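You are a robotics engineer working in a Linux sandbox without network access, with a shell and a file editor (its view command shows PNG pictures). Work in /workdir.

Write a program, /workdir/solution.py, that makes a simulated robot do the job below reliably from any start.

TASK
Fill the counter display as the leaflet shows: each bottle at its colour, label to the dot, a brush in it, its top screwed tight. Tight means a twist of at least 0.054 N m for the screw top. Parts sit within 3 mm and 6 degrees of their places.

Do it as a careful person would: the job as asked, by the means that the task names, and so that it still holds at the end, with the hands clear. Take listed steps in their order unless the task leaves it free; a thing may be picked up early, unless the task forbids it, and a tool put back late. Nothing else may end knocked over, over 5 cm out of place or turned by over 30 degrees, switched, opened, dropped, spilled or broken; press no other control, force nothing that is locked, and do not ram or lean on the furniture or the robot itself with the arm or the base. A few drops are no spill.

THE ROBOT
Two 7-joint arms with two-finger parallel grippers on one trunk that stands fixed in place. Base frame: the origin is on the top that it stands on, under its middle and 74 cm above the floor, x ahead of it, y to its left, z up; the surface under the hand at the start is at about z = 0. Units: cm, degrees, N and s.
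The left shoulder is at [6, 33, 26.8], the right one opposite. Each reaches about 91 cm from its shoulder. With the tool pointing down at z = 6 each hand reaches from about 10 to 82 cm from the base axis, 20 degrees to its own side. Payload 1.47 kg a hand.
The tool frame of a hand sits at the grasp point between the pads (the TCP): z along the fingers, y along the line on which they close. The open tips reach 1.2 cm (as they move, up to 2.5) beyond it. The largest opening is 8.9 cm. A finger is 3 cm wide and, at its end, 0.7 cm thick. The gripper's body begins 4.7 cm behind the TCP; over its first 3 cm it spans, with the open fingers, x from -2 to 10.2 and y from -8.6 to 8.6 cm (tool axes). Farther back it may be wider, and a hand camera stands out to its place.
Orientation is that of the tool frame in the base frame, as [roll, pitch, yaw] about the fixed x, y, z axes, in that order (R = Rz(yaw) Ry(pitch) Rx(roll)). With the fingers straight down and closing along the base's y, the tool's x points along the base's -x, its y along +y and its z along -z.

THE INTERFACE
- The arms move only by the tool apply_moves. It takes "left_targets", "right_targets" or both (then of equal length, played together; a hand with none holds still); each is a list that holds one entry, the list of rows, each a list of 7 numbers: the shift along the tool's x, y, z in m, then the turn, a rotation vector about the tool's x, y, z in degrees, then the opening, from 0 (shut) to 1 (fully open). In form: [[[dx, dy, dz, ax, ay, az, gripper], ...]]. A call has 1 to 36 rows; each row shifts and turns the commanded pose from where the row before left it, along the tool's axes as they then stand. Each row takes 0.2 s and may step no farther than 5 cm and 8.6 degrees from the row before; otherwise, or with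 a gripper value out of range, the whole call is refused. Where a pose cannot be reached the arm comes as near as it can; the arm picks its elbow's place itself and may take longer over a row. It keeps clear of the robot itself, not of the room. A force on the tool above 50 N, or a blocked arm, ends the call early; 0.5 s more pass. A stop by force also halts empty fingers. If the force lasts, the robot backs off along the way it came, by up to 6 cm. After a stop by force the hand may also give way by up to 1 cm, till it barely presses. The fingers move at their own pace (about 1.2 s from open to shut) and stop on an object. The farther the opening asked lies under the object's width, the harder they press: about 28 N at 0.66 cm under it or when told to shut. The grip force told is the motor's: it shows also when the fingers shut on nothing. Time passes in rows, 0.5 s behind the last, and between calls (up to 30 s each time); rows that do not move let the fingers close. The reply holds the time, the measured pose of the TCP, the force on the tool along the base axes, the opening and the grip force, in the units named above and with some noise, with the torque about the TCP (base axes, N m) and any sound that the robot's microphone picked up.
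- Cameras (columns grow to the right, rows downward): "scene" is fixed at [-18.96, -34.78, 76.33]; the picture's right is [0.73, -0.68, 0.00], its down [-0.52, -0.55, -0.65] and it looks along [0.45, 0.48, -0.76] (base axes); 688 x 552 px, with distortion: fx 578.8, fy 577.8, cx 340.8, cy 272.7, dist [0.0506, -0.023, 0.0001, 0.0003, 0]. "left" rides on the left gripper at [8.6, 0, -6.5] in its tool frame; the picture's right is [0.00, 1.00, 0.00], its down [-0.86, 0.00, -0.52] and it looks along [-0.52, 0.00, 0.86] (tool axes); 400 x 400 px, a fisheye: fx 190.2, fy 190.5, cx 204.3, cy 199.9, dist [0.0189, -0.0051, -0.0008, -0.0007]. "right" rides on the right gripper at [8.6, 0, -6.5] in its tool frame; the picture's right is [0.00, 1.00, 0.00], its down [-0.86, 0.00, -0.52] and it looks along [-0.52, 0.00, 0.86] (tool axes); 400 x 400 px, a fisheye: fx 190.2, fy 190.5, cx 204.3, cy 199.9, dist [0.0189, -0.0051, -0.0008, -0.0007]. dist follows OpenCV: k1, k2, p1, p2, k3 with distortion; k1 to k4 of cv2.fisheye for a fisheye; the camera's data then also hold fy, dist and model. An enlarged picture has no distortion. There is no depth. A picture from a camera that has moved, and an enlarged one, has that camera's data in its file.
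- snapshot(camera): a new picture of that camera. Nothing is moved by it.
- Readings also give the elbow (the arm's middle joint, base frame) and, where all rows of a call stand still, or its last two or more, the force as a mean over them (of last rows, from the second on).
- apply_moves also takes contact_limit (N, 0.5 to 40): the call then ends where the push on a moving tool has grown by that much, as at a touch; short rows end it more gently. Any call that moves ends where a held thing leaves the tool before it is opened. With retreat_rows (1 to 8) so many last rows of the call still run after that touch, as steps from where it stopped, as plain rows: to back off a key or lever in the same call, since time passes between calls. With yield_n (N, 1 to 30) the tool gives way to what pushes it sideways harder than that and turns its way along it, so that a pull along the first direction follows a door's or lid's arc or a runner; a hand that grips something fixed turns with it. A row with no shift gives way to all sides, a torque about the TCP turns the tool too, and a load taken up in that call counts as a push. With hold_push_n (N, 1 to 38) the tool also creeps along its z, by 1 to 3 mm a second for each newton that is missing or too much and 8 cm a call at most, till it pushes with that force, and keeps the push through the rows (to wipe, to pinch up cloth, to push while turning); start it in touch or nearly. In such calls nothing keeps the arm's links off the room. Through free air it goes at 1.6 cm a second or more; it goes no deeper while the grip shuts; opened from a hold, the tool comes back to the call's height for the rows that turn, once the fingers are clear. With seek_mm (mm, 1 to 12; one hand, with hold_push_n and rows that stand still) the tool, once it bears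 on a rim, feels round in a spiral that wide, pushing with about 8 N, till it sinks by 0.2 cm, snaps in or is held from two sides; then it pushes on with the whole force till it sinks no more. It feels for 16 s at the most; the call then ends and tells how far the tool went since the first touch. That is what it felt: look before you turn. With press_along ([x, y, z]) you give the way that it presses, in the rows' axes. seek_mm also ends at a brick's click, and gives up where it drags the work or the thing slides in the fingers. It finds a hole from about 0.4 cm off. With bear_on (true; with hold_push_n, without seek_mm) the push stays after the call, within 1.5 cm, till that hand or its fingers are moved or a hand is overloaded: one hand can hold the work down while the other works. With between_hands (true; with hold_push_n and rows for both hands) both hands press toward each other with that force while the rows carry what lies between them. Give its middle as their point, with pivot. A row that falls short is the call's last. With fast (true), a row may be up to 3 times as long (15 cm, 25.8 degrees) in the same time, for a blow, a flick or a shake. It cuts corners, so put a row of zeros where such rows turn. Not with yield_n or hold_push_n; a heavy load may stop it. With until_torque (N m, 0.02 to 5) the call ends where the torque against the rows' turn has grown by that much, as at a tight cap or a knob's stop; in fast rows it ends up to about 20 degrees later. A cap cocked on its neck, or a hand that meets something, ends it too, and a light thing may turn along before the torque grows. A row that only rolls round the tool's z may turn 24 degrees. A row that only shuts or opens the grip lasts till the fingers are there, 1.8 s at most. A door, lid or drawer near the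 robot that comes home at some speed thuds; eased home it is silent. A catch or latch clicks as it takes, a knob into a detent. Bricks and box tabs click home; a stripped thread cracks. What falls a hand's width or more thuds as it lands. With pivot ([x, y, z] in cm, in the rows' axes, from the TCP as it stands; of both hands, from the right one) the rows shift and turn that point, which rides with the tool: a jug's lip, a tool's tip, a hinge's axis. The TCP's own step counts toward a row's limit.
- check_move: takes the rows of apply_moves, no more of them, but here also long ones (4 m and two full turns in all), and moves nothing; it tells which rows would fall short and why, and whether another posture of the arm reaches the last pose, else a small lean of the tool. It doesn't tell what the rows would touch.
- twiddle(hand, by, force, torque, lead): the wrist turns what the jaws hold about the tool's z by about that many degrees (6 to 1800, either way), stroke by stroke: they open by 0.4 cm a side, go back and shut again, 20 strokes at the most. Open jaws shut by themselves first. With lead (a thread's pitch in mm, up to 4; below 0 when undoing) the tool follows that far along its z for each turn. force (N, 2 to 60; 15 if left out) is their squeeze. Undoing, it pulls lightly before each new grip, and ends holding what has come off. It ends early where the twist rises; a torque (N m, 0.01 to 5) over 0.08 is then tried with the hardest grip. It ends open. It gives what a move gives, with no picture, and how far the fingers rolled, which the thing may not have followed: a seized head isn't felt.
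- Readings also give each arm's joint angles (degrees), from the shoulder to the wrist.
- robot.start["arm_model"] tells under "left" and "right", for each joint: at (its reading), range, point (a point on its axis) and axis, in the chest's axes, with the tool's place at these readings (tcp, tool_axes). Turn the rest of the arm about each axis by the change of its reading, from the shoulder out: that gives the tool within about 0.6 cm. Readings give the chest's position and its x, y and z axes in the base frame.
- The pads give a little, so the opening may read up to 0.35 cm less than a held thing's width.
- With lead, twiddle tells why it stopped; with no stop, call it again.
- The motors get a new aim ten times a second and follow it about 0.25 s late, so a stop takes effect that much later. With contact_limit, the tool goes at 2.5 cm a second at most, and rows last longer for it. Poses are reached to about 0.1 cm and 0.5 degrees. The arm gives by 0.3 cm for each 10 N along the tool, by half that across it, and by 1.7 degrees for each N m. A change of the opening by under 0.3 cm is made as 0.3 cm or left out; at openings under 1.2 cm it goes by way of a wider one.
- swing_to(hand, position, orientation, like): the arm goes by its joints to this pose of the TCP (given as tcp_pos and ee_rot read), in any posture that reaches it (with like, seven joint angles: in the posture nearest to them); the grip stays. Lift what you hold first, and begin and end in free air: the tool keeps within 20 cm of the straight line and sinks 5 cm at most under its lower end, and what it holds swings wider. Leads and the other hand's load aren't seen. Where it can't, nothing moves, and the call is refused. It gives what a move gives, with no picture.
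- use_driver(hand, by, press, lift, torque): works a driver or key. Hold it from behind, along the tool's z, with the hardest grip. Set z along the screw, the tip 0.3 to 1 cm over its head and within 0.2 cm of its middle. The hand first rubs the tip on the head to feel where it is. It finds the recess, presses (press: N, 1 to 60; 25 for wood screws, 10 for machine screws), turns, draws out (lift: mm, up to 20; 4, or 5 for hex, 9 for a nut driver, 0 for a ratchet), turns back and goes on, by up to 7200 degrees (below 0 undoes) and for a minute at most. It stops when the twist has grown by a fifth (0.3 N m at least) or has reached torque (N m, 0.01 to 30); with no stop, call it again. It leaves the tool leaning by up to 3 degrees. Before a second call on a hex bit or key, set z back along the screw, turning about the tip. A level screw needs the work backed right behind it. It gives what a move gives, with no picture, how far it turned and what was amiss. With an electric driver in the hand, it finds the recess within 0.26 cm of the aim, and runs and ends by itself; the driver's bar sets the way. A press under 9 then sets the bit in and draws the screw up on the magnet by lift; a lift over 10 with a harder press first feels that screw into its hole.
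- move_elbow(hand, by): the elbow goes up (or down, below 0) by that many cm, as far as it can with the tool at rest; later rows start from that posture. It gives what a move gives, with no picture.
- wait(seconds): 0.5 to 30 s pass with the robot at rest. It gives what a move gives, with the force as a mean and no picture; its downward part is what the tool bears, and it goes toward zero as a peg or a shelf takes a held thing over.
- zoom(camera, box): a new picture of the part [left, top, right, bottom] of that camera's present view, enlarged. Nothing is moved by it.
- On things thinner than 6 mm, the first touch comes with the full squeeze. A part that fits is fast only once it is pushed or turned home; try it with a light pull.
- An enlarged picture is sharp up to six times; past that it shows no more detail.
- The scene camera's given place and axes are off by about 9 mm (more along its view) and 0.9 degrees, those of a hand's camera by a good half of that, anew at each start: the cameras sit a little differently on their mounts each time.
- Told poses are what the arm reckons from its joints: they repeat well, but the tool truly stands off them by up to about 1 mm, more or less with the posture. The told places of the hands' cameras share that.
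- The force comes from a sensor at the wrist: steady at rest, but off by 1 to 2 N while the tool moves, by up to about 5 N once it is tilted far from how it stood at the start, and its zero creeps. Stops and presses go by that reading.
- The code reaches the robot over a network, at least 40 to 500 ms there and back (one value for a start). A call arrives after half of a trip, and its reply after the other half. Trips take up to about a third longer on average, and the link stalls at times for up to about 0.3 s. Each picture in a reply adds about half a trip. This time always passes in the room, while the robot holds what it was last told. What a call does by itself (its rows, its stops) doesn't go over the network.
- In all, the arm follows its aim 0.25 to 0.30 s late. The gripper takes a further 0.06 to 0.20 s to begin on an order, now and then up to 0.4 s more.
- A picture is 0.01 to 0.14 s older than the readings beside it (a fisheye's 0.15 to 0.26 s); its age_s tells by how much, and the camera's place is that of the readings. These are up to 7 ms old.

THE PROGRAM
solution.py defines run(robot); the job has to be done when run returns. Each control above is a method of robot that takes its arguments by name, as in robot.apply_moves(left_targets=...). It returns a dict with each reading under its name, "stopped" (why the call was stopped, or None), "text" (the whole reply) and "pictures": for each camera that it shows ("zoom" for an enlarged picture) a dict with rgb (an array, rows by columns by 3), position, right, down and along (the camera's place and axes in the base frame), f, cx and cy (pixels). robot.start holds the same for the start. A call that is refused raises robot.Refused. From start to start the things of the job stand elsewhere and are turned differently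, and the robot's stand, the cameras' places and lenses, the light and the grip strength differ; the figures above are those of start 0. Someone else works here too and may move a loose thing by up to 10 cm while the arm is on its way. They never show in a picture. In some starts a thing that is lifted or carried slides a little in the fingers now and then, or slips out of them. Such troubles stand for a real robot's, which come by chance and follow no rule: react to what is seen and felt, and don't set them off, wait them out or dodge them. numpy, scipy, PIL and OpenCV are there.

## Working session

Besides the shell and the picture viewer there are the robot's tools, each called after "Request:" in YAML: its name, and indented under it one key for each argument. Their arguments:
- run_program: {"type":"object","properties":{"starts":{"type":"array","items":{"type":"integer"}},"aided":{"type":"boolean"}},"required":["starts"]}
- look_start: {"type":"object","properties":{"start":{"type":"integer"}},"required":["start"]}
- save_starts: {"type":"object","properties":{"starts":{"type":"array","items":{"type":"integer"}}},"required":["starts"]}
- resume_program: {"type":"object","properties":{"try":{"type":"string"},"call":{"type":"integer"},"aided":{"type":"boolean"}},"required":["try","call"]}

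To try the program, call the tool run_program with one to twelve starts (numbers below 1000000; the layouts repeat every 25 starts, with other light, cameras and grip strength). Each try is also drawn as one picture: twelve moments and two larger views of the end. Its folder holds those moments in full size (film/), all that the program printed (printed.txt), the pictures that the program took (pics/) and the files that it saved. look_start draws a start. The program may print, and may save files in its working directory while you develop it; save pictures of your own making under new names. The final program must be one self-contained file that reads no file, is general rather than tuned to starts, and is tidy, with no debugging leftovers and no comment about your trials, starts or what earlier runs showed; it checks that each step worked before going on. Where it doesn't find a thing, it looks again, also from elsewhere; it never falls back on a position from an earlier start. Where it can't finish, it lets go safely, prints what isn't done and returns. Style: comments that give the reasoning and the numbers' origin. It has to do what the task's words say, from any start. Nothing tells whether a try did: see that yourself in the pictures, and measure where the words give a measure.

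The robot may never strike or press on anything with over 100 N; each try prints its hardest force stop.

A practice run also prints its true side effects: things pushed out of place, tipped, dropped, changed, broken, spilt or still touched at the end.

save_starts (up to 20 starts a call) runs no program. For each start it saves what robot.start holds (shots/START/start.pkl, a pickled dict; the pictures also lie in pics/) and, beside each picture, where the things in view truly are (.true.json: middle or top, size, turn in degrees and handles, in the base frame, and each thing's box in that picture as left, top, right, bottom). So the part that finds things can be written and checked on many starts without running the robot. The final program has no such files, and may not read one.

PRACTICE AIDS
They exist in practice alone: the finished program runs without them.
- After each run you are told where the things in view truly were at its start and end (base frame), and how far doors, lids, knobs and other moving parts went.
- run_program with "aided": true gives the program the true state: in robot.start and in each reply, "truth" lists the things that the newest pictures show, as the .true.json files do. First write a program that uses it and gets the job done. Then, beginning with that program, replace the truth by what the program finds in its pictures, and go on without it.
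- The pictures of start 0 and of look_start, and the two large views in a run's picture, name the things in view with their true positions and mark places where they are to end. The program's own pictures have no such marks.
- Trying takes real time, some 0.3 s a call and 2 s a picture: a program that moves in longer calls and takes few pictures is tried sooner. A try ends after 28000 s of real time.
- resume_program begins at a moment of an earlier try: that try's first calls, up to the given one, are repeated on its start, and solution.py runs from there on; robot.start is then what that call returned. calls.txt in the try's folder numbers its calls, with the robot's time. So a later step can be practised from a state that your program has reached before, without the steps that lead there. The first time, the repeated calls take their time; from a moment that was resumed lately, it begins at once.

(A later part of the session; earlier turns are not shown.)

```bash
cd /workdir; cat src/00_head.py src/15_things.py src/70_eyes.py
```

```text
"""Fill the counter display: six bottles, their brushes, their tops, then the header card.

Units are cm, degrees, N and N m, in the base frame unless a name says otherwise.
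"""

import contextlib
import copy
import heapq
import itertools
import warnings
from functools import cached_property

import cv2
import numpy as np
from scipy import ndimage
from scipy.optimize import least_squares, linear_sum_assignment
from scipy.spatial.transform import Rotation

# With the fingers level, roll and yaw aren't unique; any pair that is given will do.
warnings.filterwarnings("ignore", "Gimbal lock")


class Trouble(Exception):
    """A step didn't go as planned; the job looks again and makes a new plan."""


class Refusal(Trouble):
    """The robot won't move as it is asked to; nothing has been touched."""


class Missing(Trouble):
    """A thing isn't where it was; it is likely to be near a place."""

    def __init__(self, thing, near):
        super().__init__(f"a {thing.kind} isn't where it was")
        self.thing, self.near = thing, near


# A fit may break down on a picture that doesn't show what it should; that is a trouble too.
SETBACKS = (Trouble, ValueError, IndexError, cv2.error)


# ======================================================================================
# The things of the job. Their sizes were measured in enlarged pictures.
# ======================================================================================

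# Each thing's frame has its origin under its middle and z along its upright axis. A
# bottle's label and the card's print face -y. The display's origin lies under the middle
# of its row of dots, which runs along x; the pockets and the slot lie behind it, at +y.
DISPLAY_TOP = 2.2
DOT_RADIUS = 0.9
DOTS = vec(*[(5.0 * (k - 2.5), 0.0, DISPLAY_TOP) for k in range(6)])
POCKETS = DOTS + (0.0, 3.2, -1.0)   # the middles of their floors
SLOT = vec(0.0, 7.42, 0.8)
RACK_TOP = 5.0
RACK_HOLES = vec(*[(3.5 * i, 4.0 * j, 0.8) for i in (-1, 0, 1) for j in (-0.5, 0.5)])

BOTTLE_WIDTH, BOTTLE_DIAGONAL, BOTTLE_HEIGHT = 2.8, 3.55, 4.9
NECK_WIDTH, NECK_FROM = 1.3, 3.7
TOP_WIDTH, TOP_LENGTH = 1.9, 3.4
HEAD_WIDTH, BRUSH_LENGTH = 1.2, 5.2
CARD_LENGTH, CARD_THICKNESS, CARD_HEIGHT = 16.0, 0.2, 11.0
WIDTHS = {"bottle": BOTTLE_WIDTH, "top": TOP_WIDTH, "brush": HEAD_WIDTH, "card": CARD_THICKNESS}
LENGTHS = {"bottle": BOTTLE_HEIGHT, "top": TOP_LENGTH}
BLOCKS = ("display", "rack", "rest")

# Boxes as (middle, size, rounding of the upright edges).
SHAPES = {
    "display": [((0, 3.3, 1.1), (32, 10, DISPLAY_TOP), 0)],
    "rack": [((0, 0, 2.5), (11.5, 8, RACK_TOP), 0)],
    "rest": [((0, 0, 0.9), (18, 5, 1.8), 0)],
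    "card": [((0, 0, 5.5), (CARD_LENGTH, CARD_THICKNESS, CARD_HEIGHT), 0)],
    "bottle": [((0, 0, 1.85), (BOTTLE_WIDTH, BOTTLE_WIDTH, 3.7), 0.3),
               ((0, 0, 4.3), (1.4, 1.4, 1.2), 0.7)],
    "brush": [((0, 0, 4.7), (HEAD_WIDTH, HEAD_WIDTH, 1.0), 0.6),
              ((0, 0, 2.1), (0.4, 0.4, 4.2), 0.2)],
    "top": [((0, 0, 1.7), (TOP_WIDTH, TOP_WIDTH, TOP_LENGTH), 0.95)],
}

# Balls (x, y, z, radius) that cover a thing while it is carried.
LOAD_BALLS = {
    "card": [(x, 0, z, 1.0) for x in np.linspace(-7.3, 7.3, 7) for z in (0.8, 4, 7, 10.2)],
    "bottle": [(0, 0, 1.7, 2.3), (0, 0, 4.2, 0.9)],
    "brush": [(0, 0, z, 0.6) for z in (0.5, 2, 3.4, 4.7)],
    "top": [(0, 0, 1.0, 1.3), (0, 0, 2.4, 1.3)],
}


class Thing:
    def __init__(self, kind, pose, base=None):
        self.kind, self.pose = kind, pose
        self.base = base        # the rack, rest or display in which it sits
        self.home = None        # the number of its pocket, once it is in the display
        self.colour = None
        self.turned, self.is_tight = 0.0, False     # how far a top is screwed on
        self.troubles = 0
        self.has_stayed = False     # it seemed to be gone, but a better view found it in place
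        # How plainly each side shows its label or open end (see MARKS); NaN till it is seen.
        self.marks = np.full({"bottle": 4, "top": 2}.get(kind, 1), np.nan)

    @property
    def is_oriented(self):
        return self.marks[0] >= 1 or not np.isnan(self.marks[1:]).any()

    def boxes(self):
        return [(self.pose @ Pose(middle), size, rounding)
                for middle, size, rounding in SHAPES[self.kind]]

    @property
    def middle(self):
        return self.pose.at(SHAPES[self.kind][0][0])


# ======================================================================================
# Looking: where to hold a camera, and what its pictures add to the room
# ======================================================================================

SIGHT_LINES = [UP] + [level(yaw) * np.cos(np.radians(rise)) + UP * np.sin(np.radians(rise))
                      for rise in (72, 55, 40) for yaw in range(0, 360, 20)]
# Bottles and tops fit by 0.75 or more, a riser's leg by 0.65 at most. A brush's bristles
# hardly show, but nothing else fits its shape by more than 0.5.
GOOD_FIT = {"bottle": 0.69, "top": 0.69, "brush": 0.55}


def from_above(line):
    return np.degrees(np.arccos(min(line[2], 1.0))) / 12


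def sight_of(thing):
    """The middle and the radius of a picture in which a thing can be measured."""
    if thing.kind == "card":
        return thing.base.middle, 10
    return thing.pose.at(CORES[thing.kind].mean(axis=0)), 4


class Eyes:
    def __init__(self, room, mover):
        self.room, self.mover = room, mover
        self.forget()

    def forget(self):
        self.survey = []    # whole pictures of the table as it stands now
        self.dot_colours = [[] for _ in DOTS]

    def take_up(self, options, target, skip=(), sight=True):
        """Bring a hand to the best of (cost, (hand, pose)) that sees the target."""
        skip = [*skip, *(thing for thing in self.room.things
                         if Solids(thing.boxes()).distance(target) < 1)]
        obstacles = {hand: self.mover.obstacles(hand, target) for hand in self.room.hands}
        screens = {hand: self.mover.obstacles(hand, target, skip) for hand in self.room.hands}

        def solve(option):
            hand, pose = option
            if pose.p[2] - 2.5 < TRAVEL_FLOOR + 1:
                return None
            for cost, posture, _ in obstacles[hand].postures([pose], self.mover.balls(hand), 2):
                if not sight or screens[hand].sees(posture, pose.at(hand.mount.place), target):
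                    return cost, (hand, posture, pose)
            return None

        options = [(cost + self.mover.cost_of(option[0]), option) for cost, option in options]
        for hand, posture, pose in itertools.islice(ranked(options, solve), 3):
            try:
                self.mover.go(hand, posture, pose, target)
                hand.move(pose, rest=0)
                return hand
            except Trouble:
                dbg("view failed", _sys.exc_info()[1])  # DBG
                continue
        return None

    def look_from(self, cameras, target, skip=(), hands=None, sight=True):
        """Hold a camera at the best of (cost, place), with the target clear of the fingers."""
        options = []
        costs, places = vec(*[cost for cost, _ in cameras]), vec(*[p for _, p in cameras])
        for hand in hands or self.room.hands:
            if norm((target - hand.arm.shoulder)[:2]) > 85:
                continue
            for yaw, tilt in itertools.product(range(0, 360, 30), (10, -15, 35)):
                R = tool_down(yaw, tilt)
                right, down, along = ((target - places) @ R @ CAMERA_AXES).T
                sideways, upward = np.degrees(np.arctan2([right, -down], along))
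                # The fingertips come into view 7 degrees under the picture's middle, and
                # the fisheye grows blurred toward its edge.
                cost = costs + (abs(tilt - 10) + np.hypot(sideways, upward)) / 80
                options += [(cost[i], (hand, Pose(places[i] - R @ hand.mount.place, R)))
                            for i in np.flatnonzero((np.abs(sideways) < 30) & (upward > 4)
                                                    & (upward < 38))]
        return self.take_up(options, target, skip, sight)

    def close_up(self, target, radius, cost_of_line, skip=()):
        """An enlarged picture, along the best line of sight that a camera can take up."""
        cameras = [(cost_of_line(line) + more, target + (15 + radius + 8 * more) * line)
                   for line in SIGHT_LINES for more in (0, 1) if cost_of_line(line) < 5]
        hand = cameras and self.look_from(cameras, target, skip)
        return hand.zoom(target, radius) if hand else None

    def overview(self, x, y, height=38.0, hands=None):
        """Add a whole picture from about this place, looking down."""
        cameras = [(norm(vec(*shift)) / 6, vec(x, y, height) + shift)
                   for shift in itertools.product((0, 6), (-6, 0, 6), (0, 6))]
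        hand = self.look_from(cameras, vec(x, y, 0), hands=hands, sight=False)
        return hand and self.add(hand.snapshot())

    def add(self, picture):
        self.survey.append(picture)
        # The walls can't stand nearer than the table reaches.
        points = grid(np.arange(5, 45, 2), np.arange(-120, 121), [0])[:, :, 0]
        seen = points[0, picture.sample(picture.bare, points).mean(axis=0) > 0.25, 1]
        self.room.sides = [min([self.room.sides[0], *seen + 1]),
                           max([self.room.sides[1], *seen - 1])]
        return picture

    def find_display(self, before=None):
        """The display's pose, from anywhere on the table or from near where it was before."""
        y0 = 0 if before is None else before.p[1]
        yaws = range(0, 360, 4) if before is None else before.yaw + np.arange(-60, 61, 3)
        for x, y in ((30, 0), (30, 25), (30, -25), (15, 15), (15, -15), (40, 0)):
            picture = self.overview(x, y0 + y)
            pose = picture and search_display(picture, vec(22, y0 + y, 0), 32, yaws)
            if pose is not None and before is None:
                return pose
            if pose is not None:
                picture = self.close_up(pose.at((0, 0, DISPLAY_TOP)), 15,
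                                        lambda line: from_above(line) / 2 + 2 * line @ pose.R[:, 1],
                                        self.room.things)
                dots = measure_dots(picture, pose, 1.5) if picture else {}
                if len(dots) > 3 and self.are_right(picture, dots):
                    return display_from_dots(dots, pose)
        raise Trouble("the display is not to be seen")

    def are_right(self, picture, dots):
        """A display that was moved by a whole pitch shows other colours at the same places."""
        return all(norm(colour_at(picture, dot + circle(0.4, 0))
                        - np.median(self.dot_colours[k], axis=0)) < 0.4 for k, dot in dots.items())

    def learn_camera(self, hand, display):
        """Fit a camera's mount to the dots.

        Turning the hand shows where the camera sits beside the tool's axis, two heights
        show how far back, and going along the row shows how it is turned.
        """
        sightings = []
        for along, height, turned in ((-4, 15, -135), (4, 15, -45), (-4, 15, 45), (4, 15, 135),
                                      (-17, 28, 120), (17, 28, 60), (0, 28, -60)):
            middle = display.at((along, 1.5, 0))
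            outward = heading(display.p - hand.arm.shoulder)
            options = [(distance / 2 + abs(more) / 10,
                        (hand, Pose(middle + distance * level(outward + way) + UP * height,
                                    tool_down(outward + turned + more))))
                       for distance in (0, 4, 8, 12) for way in (0, -60, 60, 180)
                       for more in (0, -20, 20) if distance or not way]
            if self.take_up(options, display.at((0, 0, DISPLAY_TOP)), sight=False) is None:
                continue
            whole = self.add(hand.snapshot())
            rough = search_display(whole, display.p, 2.5, display.yaw + np.arange(-8, 9, 4))
            picture = hand.zoom(display.at((0, 0, DISPLAY_TOP)), 15)
            if rough is None or picture is None:
                continue
            for k, dot in measure_dots(picture, rough, 1.5).items():
                sightings.append((picture, k, picture.project(dot)))
                self.dot_colours[k].append(colour_at(picture, dot + circle(0.4, 0)))
        if (len({picture for picture, _, _ in sightings}) < 4
                or len({k for _, k, _ in sightings}) < len(DOTS)):
            raise Trouble(f"the {hand.side} camera saw too few dots")
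        display, miss = calibrate(hand.mount, sightings, display)
        dbg("mount", hand.side, hand.mount.place, hand.mount.twist, display.p, display.yaw, len(sightings), round(miss, 3))  # DBG
        if miss > 0.06:
            raise Trouble(f"the {hand.side} camera's views of the dots don't agree")
        return display

    def view(self, picture, thing=None):
        """A picture with all that is known taken out of it, but for one thing."""
        others = [other for other in self.room.things if other is not thing]
        return picture and View(picture, others)

    def examine(self, spot, reach):
        """The unknown small thing within some reach of a spot, or None."""
        spot = self.room.ground(spot)
        target, radius = spot + UP * 1.7, reach + 3
        views = [self.view(self.close_up(target, radius, from_above))]
        if views[0] is None:
            return None
        score, thing = recognise(views, spot, reach)
        first = unit(views[0].picture.camera.p - spot)
        if score > 0.45 and (score < 0.75 or first[2] < 0.85 or is_toppled(thing)):
            second = self.close_up(target, radius,
                                   lambda line: from_above(line) / 2 + 4 * (line @ first > 0.9))
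            views += [self.view(second)] if second else []
            score, thing = recognise(views, spot, reach)
        if score < GOOD_FIT[thing.kind] or self.room.ground(thing.middle)[2] != spot[2]:
            return None
        if thing.kind == "bottle":
            thing.colour = polish_colour(views[0].picture, thing)
        for view in views:
            read_marks(view, thing)
        return thing

    def confirm(self, view, thing):
        """Measure a thing again where it is supposed to be."""
        if view is None:
            raise Missing(thing, thing.middle)
        steepness = unit(view.picture.camera.p - thing.middle)[2]
        if thing.kind == "card":
            score, pose = locate_card(view.picture, thing)
        elif thing.kind == "bottle":
            score, pose = locate([view], thing, [0], 0.2)
        else:
            score, pose = locate([view], thing)
        dbg("confirm", thing.kind, score, pose.p - thing.pose.p, pose.gap(thing.pose)[1], steepness)  # DBG
        # Seen from low down, a thing stands against more than the table.
        if score < (0.55 if steepness > 0.65 else 0.35):
            if thing.has_stayed:
                thing.has_stayed = False
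                return
            raise Missing(thing, thing.middle)
        if thing.kind == "bottle":
            # Unless the view is steep, the neck hides the edge that tells how far off it is.
            pose = thing.pose.toward(pose, float(np.clip((steepness - 0.82) / 0.12, 0, 1)))
        elif steepness < 0.65 and thing.kind != "card":
            pose = thing.pose.toward(pose, 0.5)
        thing.pose = pose

    def is_in_seat(self, thing):
        """Look from above whether a brush is in its hole, or the card's rest in its place."""
        picture = self.close_up(*sight_of(thing), from_above)
        thing.has_stayed = False
        try:
            self.confirm(self.view(picture, thing), thing)
        except Missing:
            return False
        return True

    def study(self, thing):
        """Look at a thing until its label or its open end is known."""
        for _ in range(3):
            if thing.is_oriented:
                return
            normals = vec(*[face.R[:, 2] for face in faces(thing)])[np.isnan(thing.marks)]

            def cost_of_line(line):
                facing = normals @ line
                return 5.5 - 3.5 * np.sum(np.minimum(facing[facing > 0.42], 0.6))

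            picture = self.close_up(thing.middle, 4.5, cost_of_line)
            if picture is None:
                return
            read_marks(self.view(picture, thing), thing)
            dbg("marks", thing.kind, thing.marks)  # DBG

    def measure_display(self, hand, near):
        """Set the display's pose from the dots that a hand sees about a place in it."""
        display = self.room.all("display")[0]
        dots = {}
        for x, radius in ((near[0], 9), (0.6 * near[0], 15)):
            picture = hand.zoom(display.pose.at((x, 0.5, DISPLAY_TOP)), radius)
            more = measure_dots(picture, display.pose, 0.8) if picture else {}
            if not self.are_right(picture, more):
                raise Missing(display, display.middle)
            dots.update(more)
            if len(dots) >= 2:
                break
        if not dots:
            hand.failed_postures.append(hand.posture)
            raise Missing(display, display.middle)
        pose = display_from_dots(dots, display.pose)
        dbg("dots", list(dots), pose.local(display.pose.at(near)) - near, wrap(pose.yaw - display.pose.yaw))  # DBG
        self.room.shift(display, pose)
```

View /workdir/view/a.png

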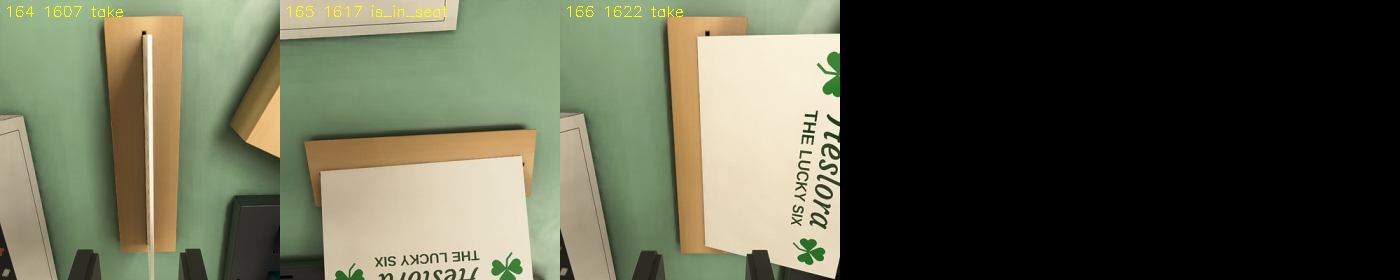

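```bash
cd /workdir; cat src/80_plan.py; grep -n "def locate_card" -A32 src/66_close.py
```

```text
# ======================================================================================
# Choosing a hand, a grasp and a place
# ======================================================================================

PAD = 1.55      # half a pad's width
HOVER = 7.0     # how far before its work a hand stops to look
SWEEP = 7.0     # how far a thing is pushed where no grasp reaches it

# How much wider than a thing the fingers open to come down, and to let go. The latter
# clears the neighbouring pockets.
OPEN = {"bottle": 1.8, "top": 1.5, "brush": 1.3, "card": 2.8}
LET_GO = {"bottle": 0.8, "top": 1.0, "brush": 1.0, "card": 1.3}

# From how high a thing is put down. The card's foot has to pass over the tops in the display.
DESCENT = {"bottle": HOVER, "top": HOVER, "brush": HOVER, "card": 10.0}

# Grips as (lean of the tool from the thing's axis, height of the pads' lowest corner over
# the thing's foot, how far their other corner reaches past the axis). The heights clear a
# pocket's rim, the table and the rack; the reach clears the table under a lying thing.
# A brush's leans from 45 degrees on are for one that has dropped and lies at 84 degrees.
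GRIPS = {"bottle": [(0, 1.6, PAD)] + [(lean, 1.45, 1.2) for lean in (15, 38, 58, 90)],
         "top": [(0, 1.2, PAD), (38, 0.35, 0.78), (58, 0.35, 0.78), (90, 0.15, 0.78)],
         "brush": [(0, 4.4, PAD), (15, 4.4, 2.45), (30, 4.4, 2.15), (45, 2.5, 0.52),
                   (58, 2.3, 0.52), (84, 3.0, 0.48), (84, 1.7, 0.48), (115, 4.4, -0.85)],
         "card": [(0, 8.2, PAD)]}
NECK_GRIPS = [(lean, NECK_FROM + 0.15, past)
              for lean, past in ((15, 2.3), (16, 1.0), (26, 1.9), (38, 2.5), (58, 1.7))]
GRASP_YAWS = {"bottle": 45, "top": 15, "brush": 15, "card": 180}    # the step between them

# The most that a posture may cost (an easy one costs under 1). A stop on the table is
# preferred to an awkward posture, where ways are tight and the robot may refuse them.
LIMITS = (2.3, 3.8, 5.3, 7.0, np.inf)


def width_in(kind, grasp):
    """How wide a thing is along the closing line of a grasp."""
    line = np.abs(grasp.R[:, 1])
    if kind in LENGTHS and line[2] > 0.1:
        return LENGTHS[kind] * line[2] + WIDTHS[kind] * norm(line[:2])
    if kind == "bottle" and grasp.at((0, 0, tip_reach(NECK_WIDTH)))[2] > NECK_FROM:
        return NECK_WIDTH
    return BOTTLE_DIAGONAL if kind == "bottle" and line[:2].min() > 0.5 else WIDTHS[kind]


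def opening_for(kind, pose, grasp):
    """A brush that has dropped often lies close by a block, where the fingers have less room."""
    is_dropped = kind == "brush" and not pose.is_upright
    return width_in(kind, grasp) + (0.7 if is_dropped else OPEN[kind])


def gripping(lean, low, past, yaw, sign, width):
    """The tool's pose for a grip, at a yaw and with the camera over or under the fingers."""
    R = tool_down(yaw, sign * lean)
    corner = sign * level(yaw) * (past - 2 * PAD * np.cos(np.radians(lean))) + UP * low
    return Pose(corner + sign * PAD * R[:, 0] - tip_reach(width) * R[:, 2], R)


def grasps(kind, pose, is_cramped):
    """Tool poses in the frame of a thing that stands or lies so, with their costs."""
    for grip, yaw, sign in itertools.product(GRIPS[kind], range(0, 360, GRASP_YAWS[kind]), (1, -1)):
        width = width_in(kind, Pose(R=rot("z", yaw)))
        grasp = gripping(*grip, yaw, sign, width)
        # A top that doesn't stand upright may be taken from its open end as well.
        for each in (grasp, END_FOR_END @ grasp)[:1 + (kind == "top")]:
            if (grip[0] or sign > 0) and is_handy(pose.R @ each.R):
                if not pose.is_upright:
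                    yield 2 * (1 + (pose @ each).R[2, 2]), each
                elif width == WIDTHS[kind]:
                    yield grip[0] / 25, each
    # Close to the robot or the furniture, the broad side of the hand has room only at some
    # yaws. These grasps allow more of them, and serve to take a thing to a better place.
    if kind == "bottle" and pose.is_upright and is_cramped:
        for grip, yaw, sign in itertools.product(NECK_GRIPS, range(0, 360, 15), (1, -1)):
            yield 1 + grip[0] / 25, gripping(*grip, yaw, sign, NECK_WIDTH)
    if kind in LENGTHS and abs(pose.R[2, 2]) < 0.1:
        yield from cross_grasps(kind, pose, is_cramped)


def cross_grasps(kind, pose, is_cramped):
    """A lying thing by its two ends, or askew; then the pads turn it straight as they shut."""
    middle = pose.at((0, 0, LENGTHS[kind] / 2))
    for side, askew, tilt in itertools.product((0, 90, 180, 270), (0, 15, -15, 30, -30),
                                               (0, 25, -25, 45, -45, 58, -58)):
        by_ends = side % 180 > 0
        if by_ends != (askew == 0):
            continue
        R = tool_down(heading(pose.R[:, 2]) + side + askew, tilt)
        # The pads' lowest corner reaches past the axis by as much as in the other grips.
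        inside = 0.78 / (abs(R[2, 0]) - R[2, 2])
        width = width_in(kind, Pose(R=pose.R.T @ R))
        tcp = (middle + (inside - tip_reach(width)) * R[:, 2]
               + np.sign(tilt) * (PAD - inside) * R[:, 0])
        cost = 0.5 + abs(tilt) / 60 + abs(askew) / 15
        yield cost, pose.inverse() @ Pose(tcp, R)
        if by_ends and tilt and is_cramped:     # the pads cover only the nearer half of each end
            yield cost + 0.5, pose.inverse() @ Pose(tcp - 0.8 * unit(R[:, 2] * (1, 1, 0)), R)


def is_handy(R):
    """At the table the pads have to be level, and the fingers to point down by 28 degrees."""
    return abs(R[2, 1]) < 0.05 and R[2, 2] < -0.47


def backed(pose, by=HOVER):
    return pose @ Pose((0, 0, -by))


def lifted(kind, tool):
    """Out of the rack or the rest straight up; off the table, back the way the hand came."""
    return backed(tool, 2.5).raised(1) if kind in ("bottle", "top") else tool.raised(DESCENT[kind])


class Planner:
    """Plans for one thing in the room as it stands, or as if the thing had another pose.

    A thing goes home, to its seat in the display, if some grasp allows that. Else it is
    stood on the open table to be taken anew. If even that can't be done, it is first
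    shifted to a better place; a top that stands on its head has to lie in between.
    """

    def __init__(self, room, mover, thing, seat, pose=None):
        self.room, self.mover, self.thing, self.seat = room, mover, thing, seat
        self.kind, self.pose = thing.kind, pose or thing.pose
        self.display = room.all("display")[0].pose
        self.known = {}

    def goals(self):
        goals = ["home"] if self.thing.is_oriented else []
        goals += ["stand"] if self.kind in ("bottle", "top") else []
        goals += ["lie"] if self.pose.is_inverted else []
        return goals + ([] if self.pose.is_upright else ["shift"])

    def remember(self, name, pose, find):
        key = (name, *np.round(pose.p, 1), *np.round(pose.R, 2).ravel())
            self.known[key] = find()

    def homes(self):
        """Poses in the display; a round thing may sit at any yaw."""
        yaws = range(0, 360, 30) if self.kind in ("top", "brush") else [0]
        places = [(0.0, self.display @ upright(self.seat, yaw)) for yaw in yaws]
        if self.kind == "card":     # both of its faces bear the same print
            places.append((5.0, self.display @ upright(self.seat, 180)))
        return places

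    def air(self, points):
        """How far points are from all but this thing."""
        others = [thing for thing in self.room.things if thing is not self.thing]
        solids = Solids(FIXTURES + [box for thing in others for box in thing.boxes()])
        return np.minimum(solids.distance(points), self.room.furniture.distance(points))

    def free_places(self, stance):
        """Poses on the open table, best within both arms' easy reach."""
        points = grid(np.arange(13, 43, 3), np.arange(-45, 46, 3), [3]).reshape(-1, 3)
        air = self.air(points)
        reach = vec(*[norm((points - hand.arm.shoulder)[:, :2]) for hand in self.room.hands])
        way = norm((points - self.pose.p)[:, :2])
        cost = (np.maximum(9 - air, 0) / 3 + way / 60 + np.maximum(reach.max(axis=0) - 58, 0) / 8
                + np.maximum(28 - reach.min(axis=0), 0) / 5)
        cost[air < 3.5] = np.inf
        if self.pose.is_upright:
            cost[way < 4] = np.inf
        places = []
        while len(places) < 180 and np.isfinite(cost.min()):
            best = points[cost.argmin()]
            places += [(cost.min(), upright(best * (1, 1, 0), yaw) @ stance)
                       for yaw in range(0, 360, 30)]
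            cost[norm(points - best) < 7] = np.inf
        return places

    def places(self, goal):
        if goal in ("home", "screw"):
            return self.homes()
        middle = self.pose.at(CORES[self.kind].mean(axis=0))
        stance = {"stand": Pose(), "lie": LYING.get(self.kind),
                  "shift": self.pose.shifted(-self.room.ground(middle))}[goal]
        return self.remember(("places", goal), self.pose, lambda: self.free_places(stance))

    def leads_on(self, place, goal, limit):
        """Whether the thing can make its next move from this place, with some ease to spare."""
        if goal == "home":
            return True
        if self.kind == "top" and goal == "stand":
            place = upright(place.p)
        planner = Planner(self.room, self.mover, self.thing, self.seat, place)
        planner.known = self.known
        onward = "home" if place.is_upright or self.kind == "brush" else "stand"
        onward = "lie" if place.is_inverted else onward
        return self.remember(("onward", limit), place,
                             lambda: any(planner.takes(onward, limit - 0.3, hasty=True)))

    def reach(self, hand, path, opening):
        """The obstacles, and the best cost and posture for a way down to a tool's pose and up."""
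        obstacles = self.remember(hand, Pose(path[1].p.round()), lambda: self.mover.obstacles(
            hand, path[1].p, [self.thing]))
        postures = obstacles.postures(path, hand_balls(opening))
        return (obstacles, *postures[0][:2]) if postures else (obstacles, np.nan, None)

    def reach_to_take(self, hand, grasp):
        tool = self.pose @ grasp
        path = [backed(tool), tool, lifted(self.kind, tool)]
        return self.reach(hand, path, opening_for(self.kind, self.pose, grasp))[1:]

    def reach_to_put(self, hand, grasp, place, goal):
        tool, width = place @ grasp, width_in(self.kind, grasp)
        if self.kind == "brush" and goal == "home" and grasp.R[2, 2] > -0.8:
            tool = tool.raised(1.0)     # the pads stop on the bottle; the brush slides home
        over = backed(tool) if goal == "screw" else tool.raised(DESCENT[self.kind])
        path = [over, tool, backed(tool)]
        obstacles, cost, posture = self.reach(hand, path, width + LET_GO[self.kind])
        if posture is not None and goal in ("home", "screw"):
            balls = hand_balls(width)
            if goal == "home":
                balls = with_load(balls, self.kind, grasp.inverse())
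            seen = obstacles.dots_in_sight(self.display, path[0], balls)
            cost += 1.0 / seen if seen else np.nan
        if np.isfinite(cost) and goal == "screw":
            # A top is screwed on by turning the hand about it, best in few strokes.
            down = hand.arm.follow(posture[None], tool, 8)[0]
            back, forth = (obstacles.free_roll(down, way) for way in (-1, 1))
            cost += 150 / (back + forth) - forth / 300 if back + forth >= 45 else np.nan
        return cost, posture

    def serves(self, grasp, goal):
        """The display takes only a plain grasp; an askew one is too unsure to stand a thing."""
        if goal in ("home", "screw"):
            steep = grasp.R[2, 2] < (-0.5 if self.kind == "brush" else 0.1)
            return steep and width_in(self.kind, grasp) == WIDTHS[self.kind]
        return goal == "shift" or not (self.kind in LENGTHS and 0.1 < abs(grasp.R[2, 1]) < 0.9)

    def puts(self, hand, grasp, goal, limit=np.inf, hasty=False):
        """Each (cost, posture, place) that puts the thing down with this grasp, the best first."""
        def solve(option):
            cost, place = option
            more, posture = self.remember((hand, goal), place @ grasp,
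                                          lambda: self.reach_to_put(hand, grasp, place, goal))
            return (more, (cost + more, posture, place)) if more <= limit else None

        places = self.places(goal) if self.serves(grasp, goal) else []
        options = [(cost, (cost, place)) for cost, place in places
                   if goal in ("home", "screw") or is_handy(place.R @ grasp.R)]
        usual = {"home": 0.7, "screw": -1}.get(goal, 1.5)
        return ranked(options, solve, np.inf if hasty else usual)

    def takes(self, goal, limit, hasty=False):
        """Each (hand, posture, grasp) with which the thing can be put at a goal, the best first."""
        def solve(option):
            hand, grasp = option
            cost, posture = self.remember((hand, "take"), self.pose @ grasp,
                                          lambda: self.reach_to_take(hand, grasp))
            for more, _, _ in self.puts(hand, grasp, goal, limit, hasty) if cost <= limit else ():
                return cost + more, (hand, posture, grasp)
            return None

        options = [(cost + self.mover.cost_of(hand), (hand, grasp))
                   for cost, grasp in grasps(self.kind, self.pose, limit > LIMITS[0])
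                   if self.serves(grasp, goal) for hand in self.room.hands]
        return ranked(options, solve, np.inf if hasty else 0.5)

    def best_put(self, hand, grasp, goal, limit):
        """The best (posture, place) from which the thing can go on, or None."""
        for _, posture, place in itertools.islice(self.puts(hand, grasp, goal, limit), 30):
            if self.leads_on(place, goal, limit):
                return posture, place
        return None

    def best_take(self):
        for limit, goal in itertools.product(LIMITS, self.goals()):
            for hand, posture, grasp in itertools.islice(self.takes(goal, limit), 6):
                if self.best_put(hand, grasp, goal, limit):
                    dbg("plan", goal, limit)  # DBG
                    return hand, posture, grasp
        return None

    def best_sweep(self):
        """(hand, posture, start, end) to push a thing out of a corner with the shut fingers."""
        def solve(option):
            hand, start, end = option
            cost, posture = self.reach(hand, [start.raised(HOVER), start, end], 0.0)[1:]
            return None if posture is None else (cost, (hand, posture, start, end))

        middle, options = self.thing.middle, []
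        load, balls = vec(*LOAD_BALLS[self.kind]), hand_balls(0.0)
        pads = balls[balls[:, 2] > 0]
        for yaw in range(0, 360, 15):
            way = level(yaw)
            track = middle + np.linspace(0, SWEEP, 8)[:, None] * way
            air = self.air(track)
            # The track has to end in the open, and well ahead of the table's near edge.
            if air.min() < min(air[0] - 0.2, 1.5) or air[-1] < 3.5 or track[-1, 0] < 5:
                continue
            rear = np.min((self.pose.at(load[:, :3]) - middle) @ way - load[:, 3])
            for turned, tilt, aside in itertools.product(range(0, 360, 90), (0, 25, -25),
                                                         (0, 1, -1)):
                # The tips go down just behind the thing and keep 0.25 cm over the ground.
                R = tool_down(yaw + turned, tilt)
                front, low = np.max(pads[:, :3] @ R.T @ vec(way, -UP).T + pads[:, 3:4], axis=0)
                at = Pose(self.room.ground(middle) + aside * level(yaw + 90) + UP * (low + 0.25), R)
                ends = at.shifted((rear - front - 0.4) * way), at.shifted((SWEEP - front - 1) * way)
                cost = max(8 - air[-1], 0) / 2 + abs(tilt) / 25 + abs(aside)
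                options += [(cost, (hand, *ends)) for hand in self.room.hands]
        return next(ranked(options, solve), None)

    def best_screwing(self):
        """(hand, posture, place, grasp) to turn a top; the hand leans only where it must."""
        def solve(option):
            hand, grasp = option
            for cost, posture, place in self.puts(hand, grasp, "screw"):
                return cost, (hand, posture, place, grasp)
            return None

        # With the TCP on the top's axis, a push down adds nothing to the twist that is read.
        tcp = UP * (GRIPS["top"][0][1] + tip_reach(TOP_WIDTH))
        options = [(self.mover.cost_of(hand) + cost, (hand, Pose(tcp, tool_down(0, lean))))
                   for hand in self.room.hands
                   for cost, lean in ((0, 0), (1.2, 15), (1.2, -15), (1.5, 30), (1.5, -30))]
        return next(ranked(options, solve), None)

119:def locate_card(picture, card):
120-    """The card is found by its wooden rest, as its own white may stand against the leaflet."""
121-    def beside_card(picture, points, _):
122-        corners = picture.project(card.pose.at(CORES["card"]))
123-        hull = cv2.convexHull(np.float32(corners))
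124-        return vec(*[cv2.pointPolygonTest(hull, pixel, True) < -8
125-                     for pixel in picture.project(points).tolist()]) > 0
126-
127-    warm = np.clip((picture.tint[..., 1] - picture.table[0][1] - 0.15) / 0.35, 0, 1)
128-    middle, size, _ = SHAPES["rest"][0]
129-    pose, fitting, _ = fit_outline([(picture, np.float32(warm))], box_corners(size) + middle,
130-                                   card.base.pose, 3, (1.0, 0.6, 0.3, 0.2, 0.12), beside_card)
131-    return fitting, pose @ card.base.pose.inverse() @ card.pose
132-
133-
134-def is_toppled(thing):
135-    return thing.kind != "top" and not thing.pose.is_upright
136-
137-
138-def recognise(views, near, reach):
139-    """How well the likeliest small thing about a place on the ground fits, and that thing."""
140-    found = []
141-    for kind, stance, yaws in STANCES:
142-        score, pose = locate(views, Thing(kind, stance.shifted(near)), yaws, reach)
143-        found.append((score, Thing(kind, pose)))
144-    dbg("recognise", near, np.array([score for score, _ in found]))  # DBG
145-    # From above, a standing bottle looks much like a lying one, which is far less likely.
146-    return max(found, key=lambda pair: pair[0] - 0.08 * is_toppled(pair[1]))
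147-
148-
149-def inked(picture, face):
150-    """How much fine dark print a face bears: 1 or more on a label, under 0.4 on glass."""
151-    steps = np.linspace(-0.78, 0.78, 48)
```

```bash
cd /workdir; for r in $(seq -f "%03g" 25 48); do for d in runs/${r}_start*; do [ -f $d/trace.txt ] || continue; n=$(grep -c "left the tool" $d/trace.txt); g=$(grep -c "gripped" $d/trace.txt); c=$(grep -c "gripped card" $d/trace.txt); if [ $n -gt 0 ]; then echo "$d grips=$g card=$c slips=$n: $(grep -B3 "left the tool" $d/trace.txt | grep -E "gripped|left the tool" | awk '{ if ($2=="gripped") printf "%s@%s ", $3, $1; else printf "[%s %s row%s] ", $1, $3, $7 }')"; fi; done; done; ls -d runs/04[0-8]_* runs/03[0-9]_* | cut -c6-8 | uniq -c
```

```text
runs/026_start14 grips=22 card=0 slips=1: [1476 apply_moves row5] 
runs/026_start7 grips=13 card=0 slips=2: [789 apply_moves row1] [1312 apply_moves row3] 
runs/028_start110 grips=7 card=0 slips=1: bottle@574 [575 apply_moves row3] 
runs/029_start115 grips=25 card=0 slips=1: bottle@482 [483 apply_moves row[-21.4,] 
runs/035_start126 grips=18 card=0 slips=4: [1000 apply_moves row1] bottle@1132 [1132 apply_moves row2] bottle@1188 [1188 apply_moves row2] bottle@1242 [1243 apply_moves row2] 
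runs/035_start132 grips=13 card=0 slips=1: bottle@875 [876 apply_moves row2] 
runs/035_start138 grips=10 card=0 slips=1: bottle@598 [600 apply_moves row1] 
runs/035_start143 grips=31 card=1 slips=1: bottle@664 [665 apply_moves row[-2.0,] 
runs/036_start156 grips=16 card=0 slips=2: bottle@619 [624 swing_to rowthe] brush@990 [992 apply_moves row3] 
runs/036_start157 grips=9 card=0 slips=1: bottle@566 [570 swing_to rowthe] 
runs/036_start163 grips=34 card=1 slips=2: bottle@338 [339 apply_moves row[4.5,] card@1932 [1933 apply_moves row[4.5,] 
runs/036_start174 grips=29 card=1 slips=1: bottle@451 [452 apply_moves row[-19.6,] 
runs/040_start151 grips=14 card=0 slips=1: bottle@632 [635 apply_moves row1] 
runs/041_start156 grips=32 card=1 slips=1: bottle@623 [631 swing_to rowthe] 
runs/042_start220 grips=32 card=1 slips=1: bottle@248 [253 swing_to rowthe] 
runs/042_start223 grips=30 card=1 slips=1: bottle@545 [549 swing_to row(right] 
runs/045_start235 grips=31 card=1 slips=1: bottle@400 [402 apply_moves row1] 
runs/045_start241 grips=36 card=1 slips=3: bottle@569 [571 apply_moves row1] [572 swing_to rowthe] [572 failed rowswing] 
runs/045_start243 grips=30 card=2 slips=1: card@1840 [1842 apply_moves row5] 
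runs/048_start235 grips=30 card=1 slips=1: bottle@467 [472 swing_to row(left] 
runs/048_start251 grips=40 card=13 slips=1: card@1612 [1614 apply_moves row5] 
runs/048_start254 grips=29 card=1 slips=1: bottle@538 [540 apply_moves row2] 
runs/048_start257 grips=32 card=1 slips=1: bottle@459 [460 apply_moves row2] 
      2 030
      3 031
      1 032
      1 033
      1 034
     12 035
     12 036
      1 037
      1 038
      6 039
      6 040
     12 041
     12 042
      3 043
      8 044
     12 045
      1 046
      1 047
     12 048
```

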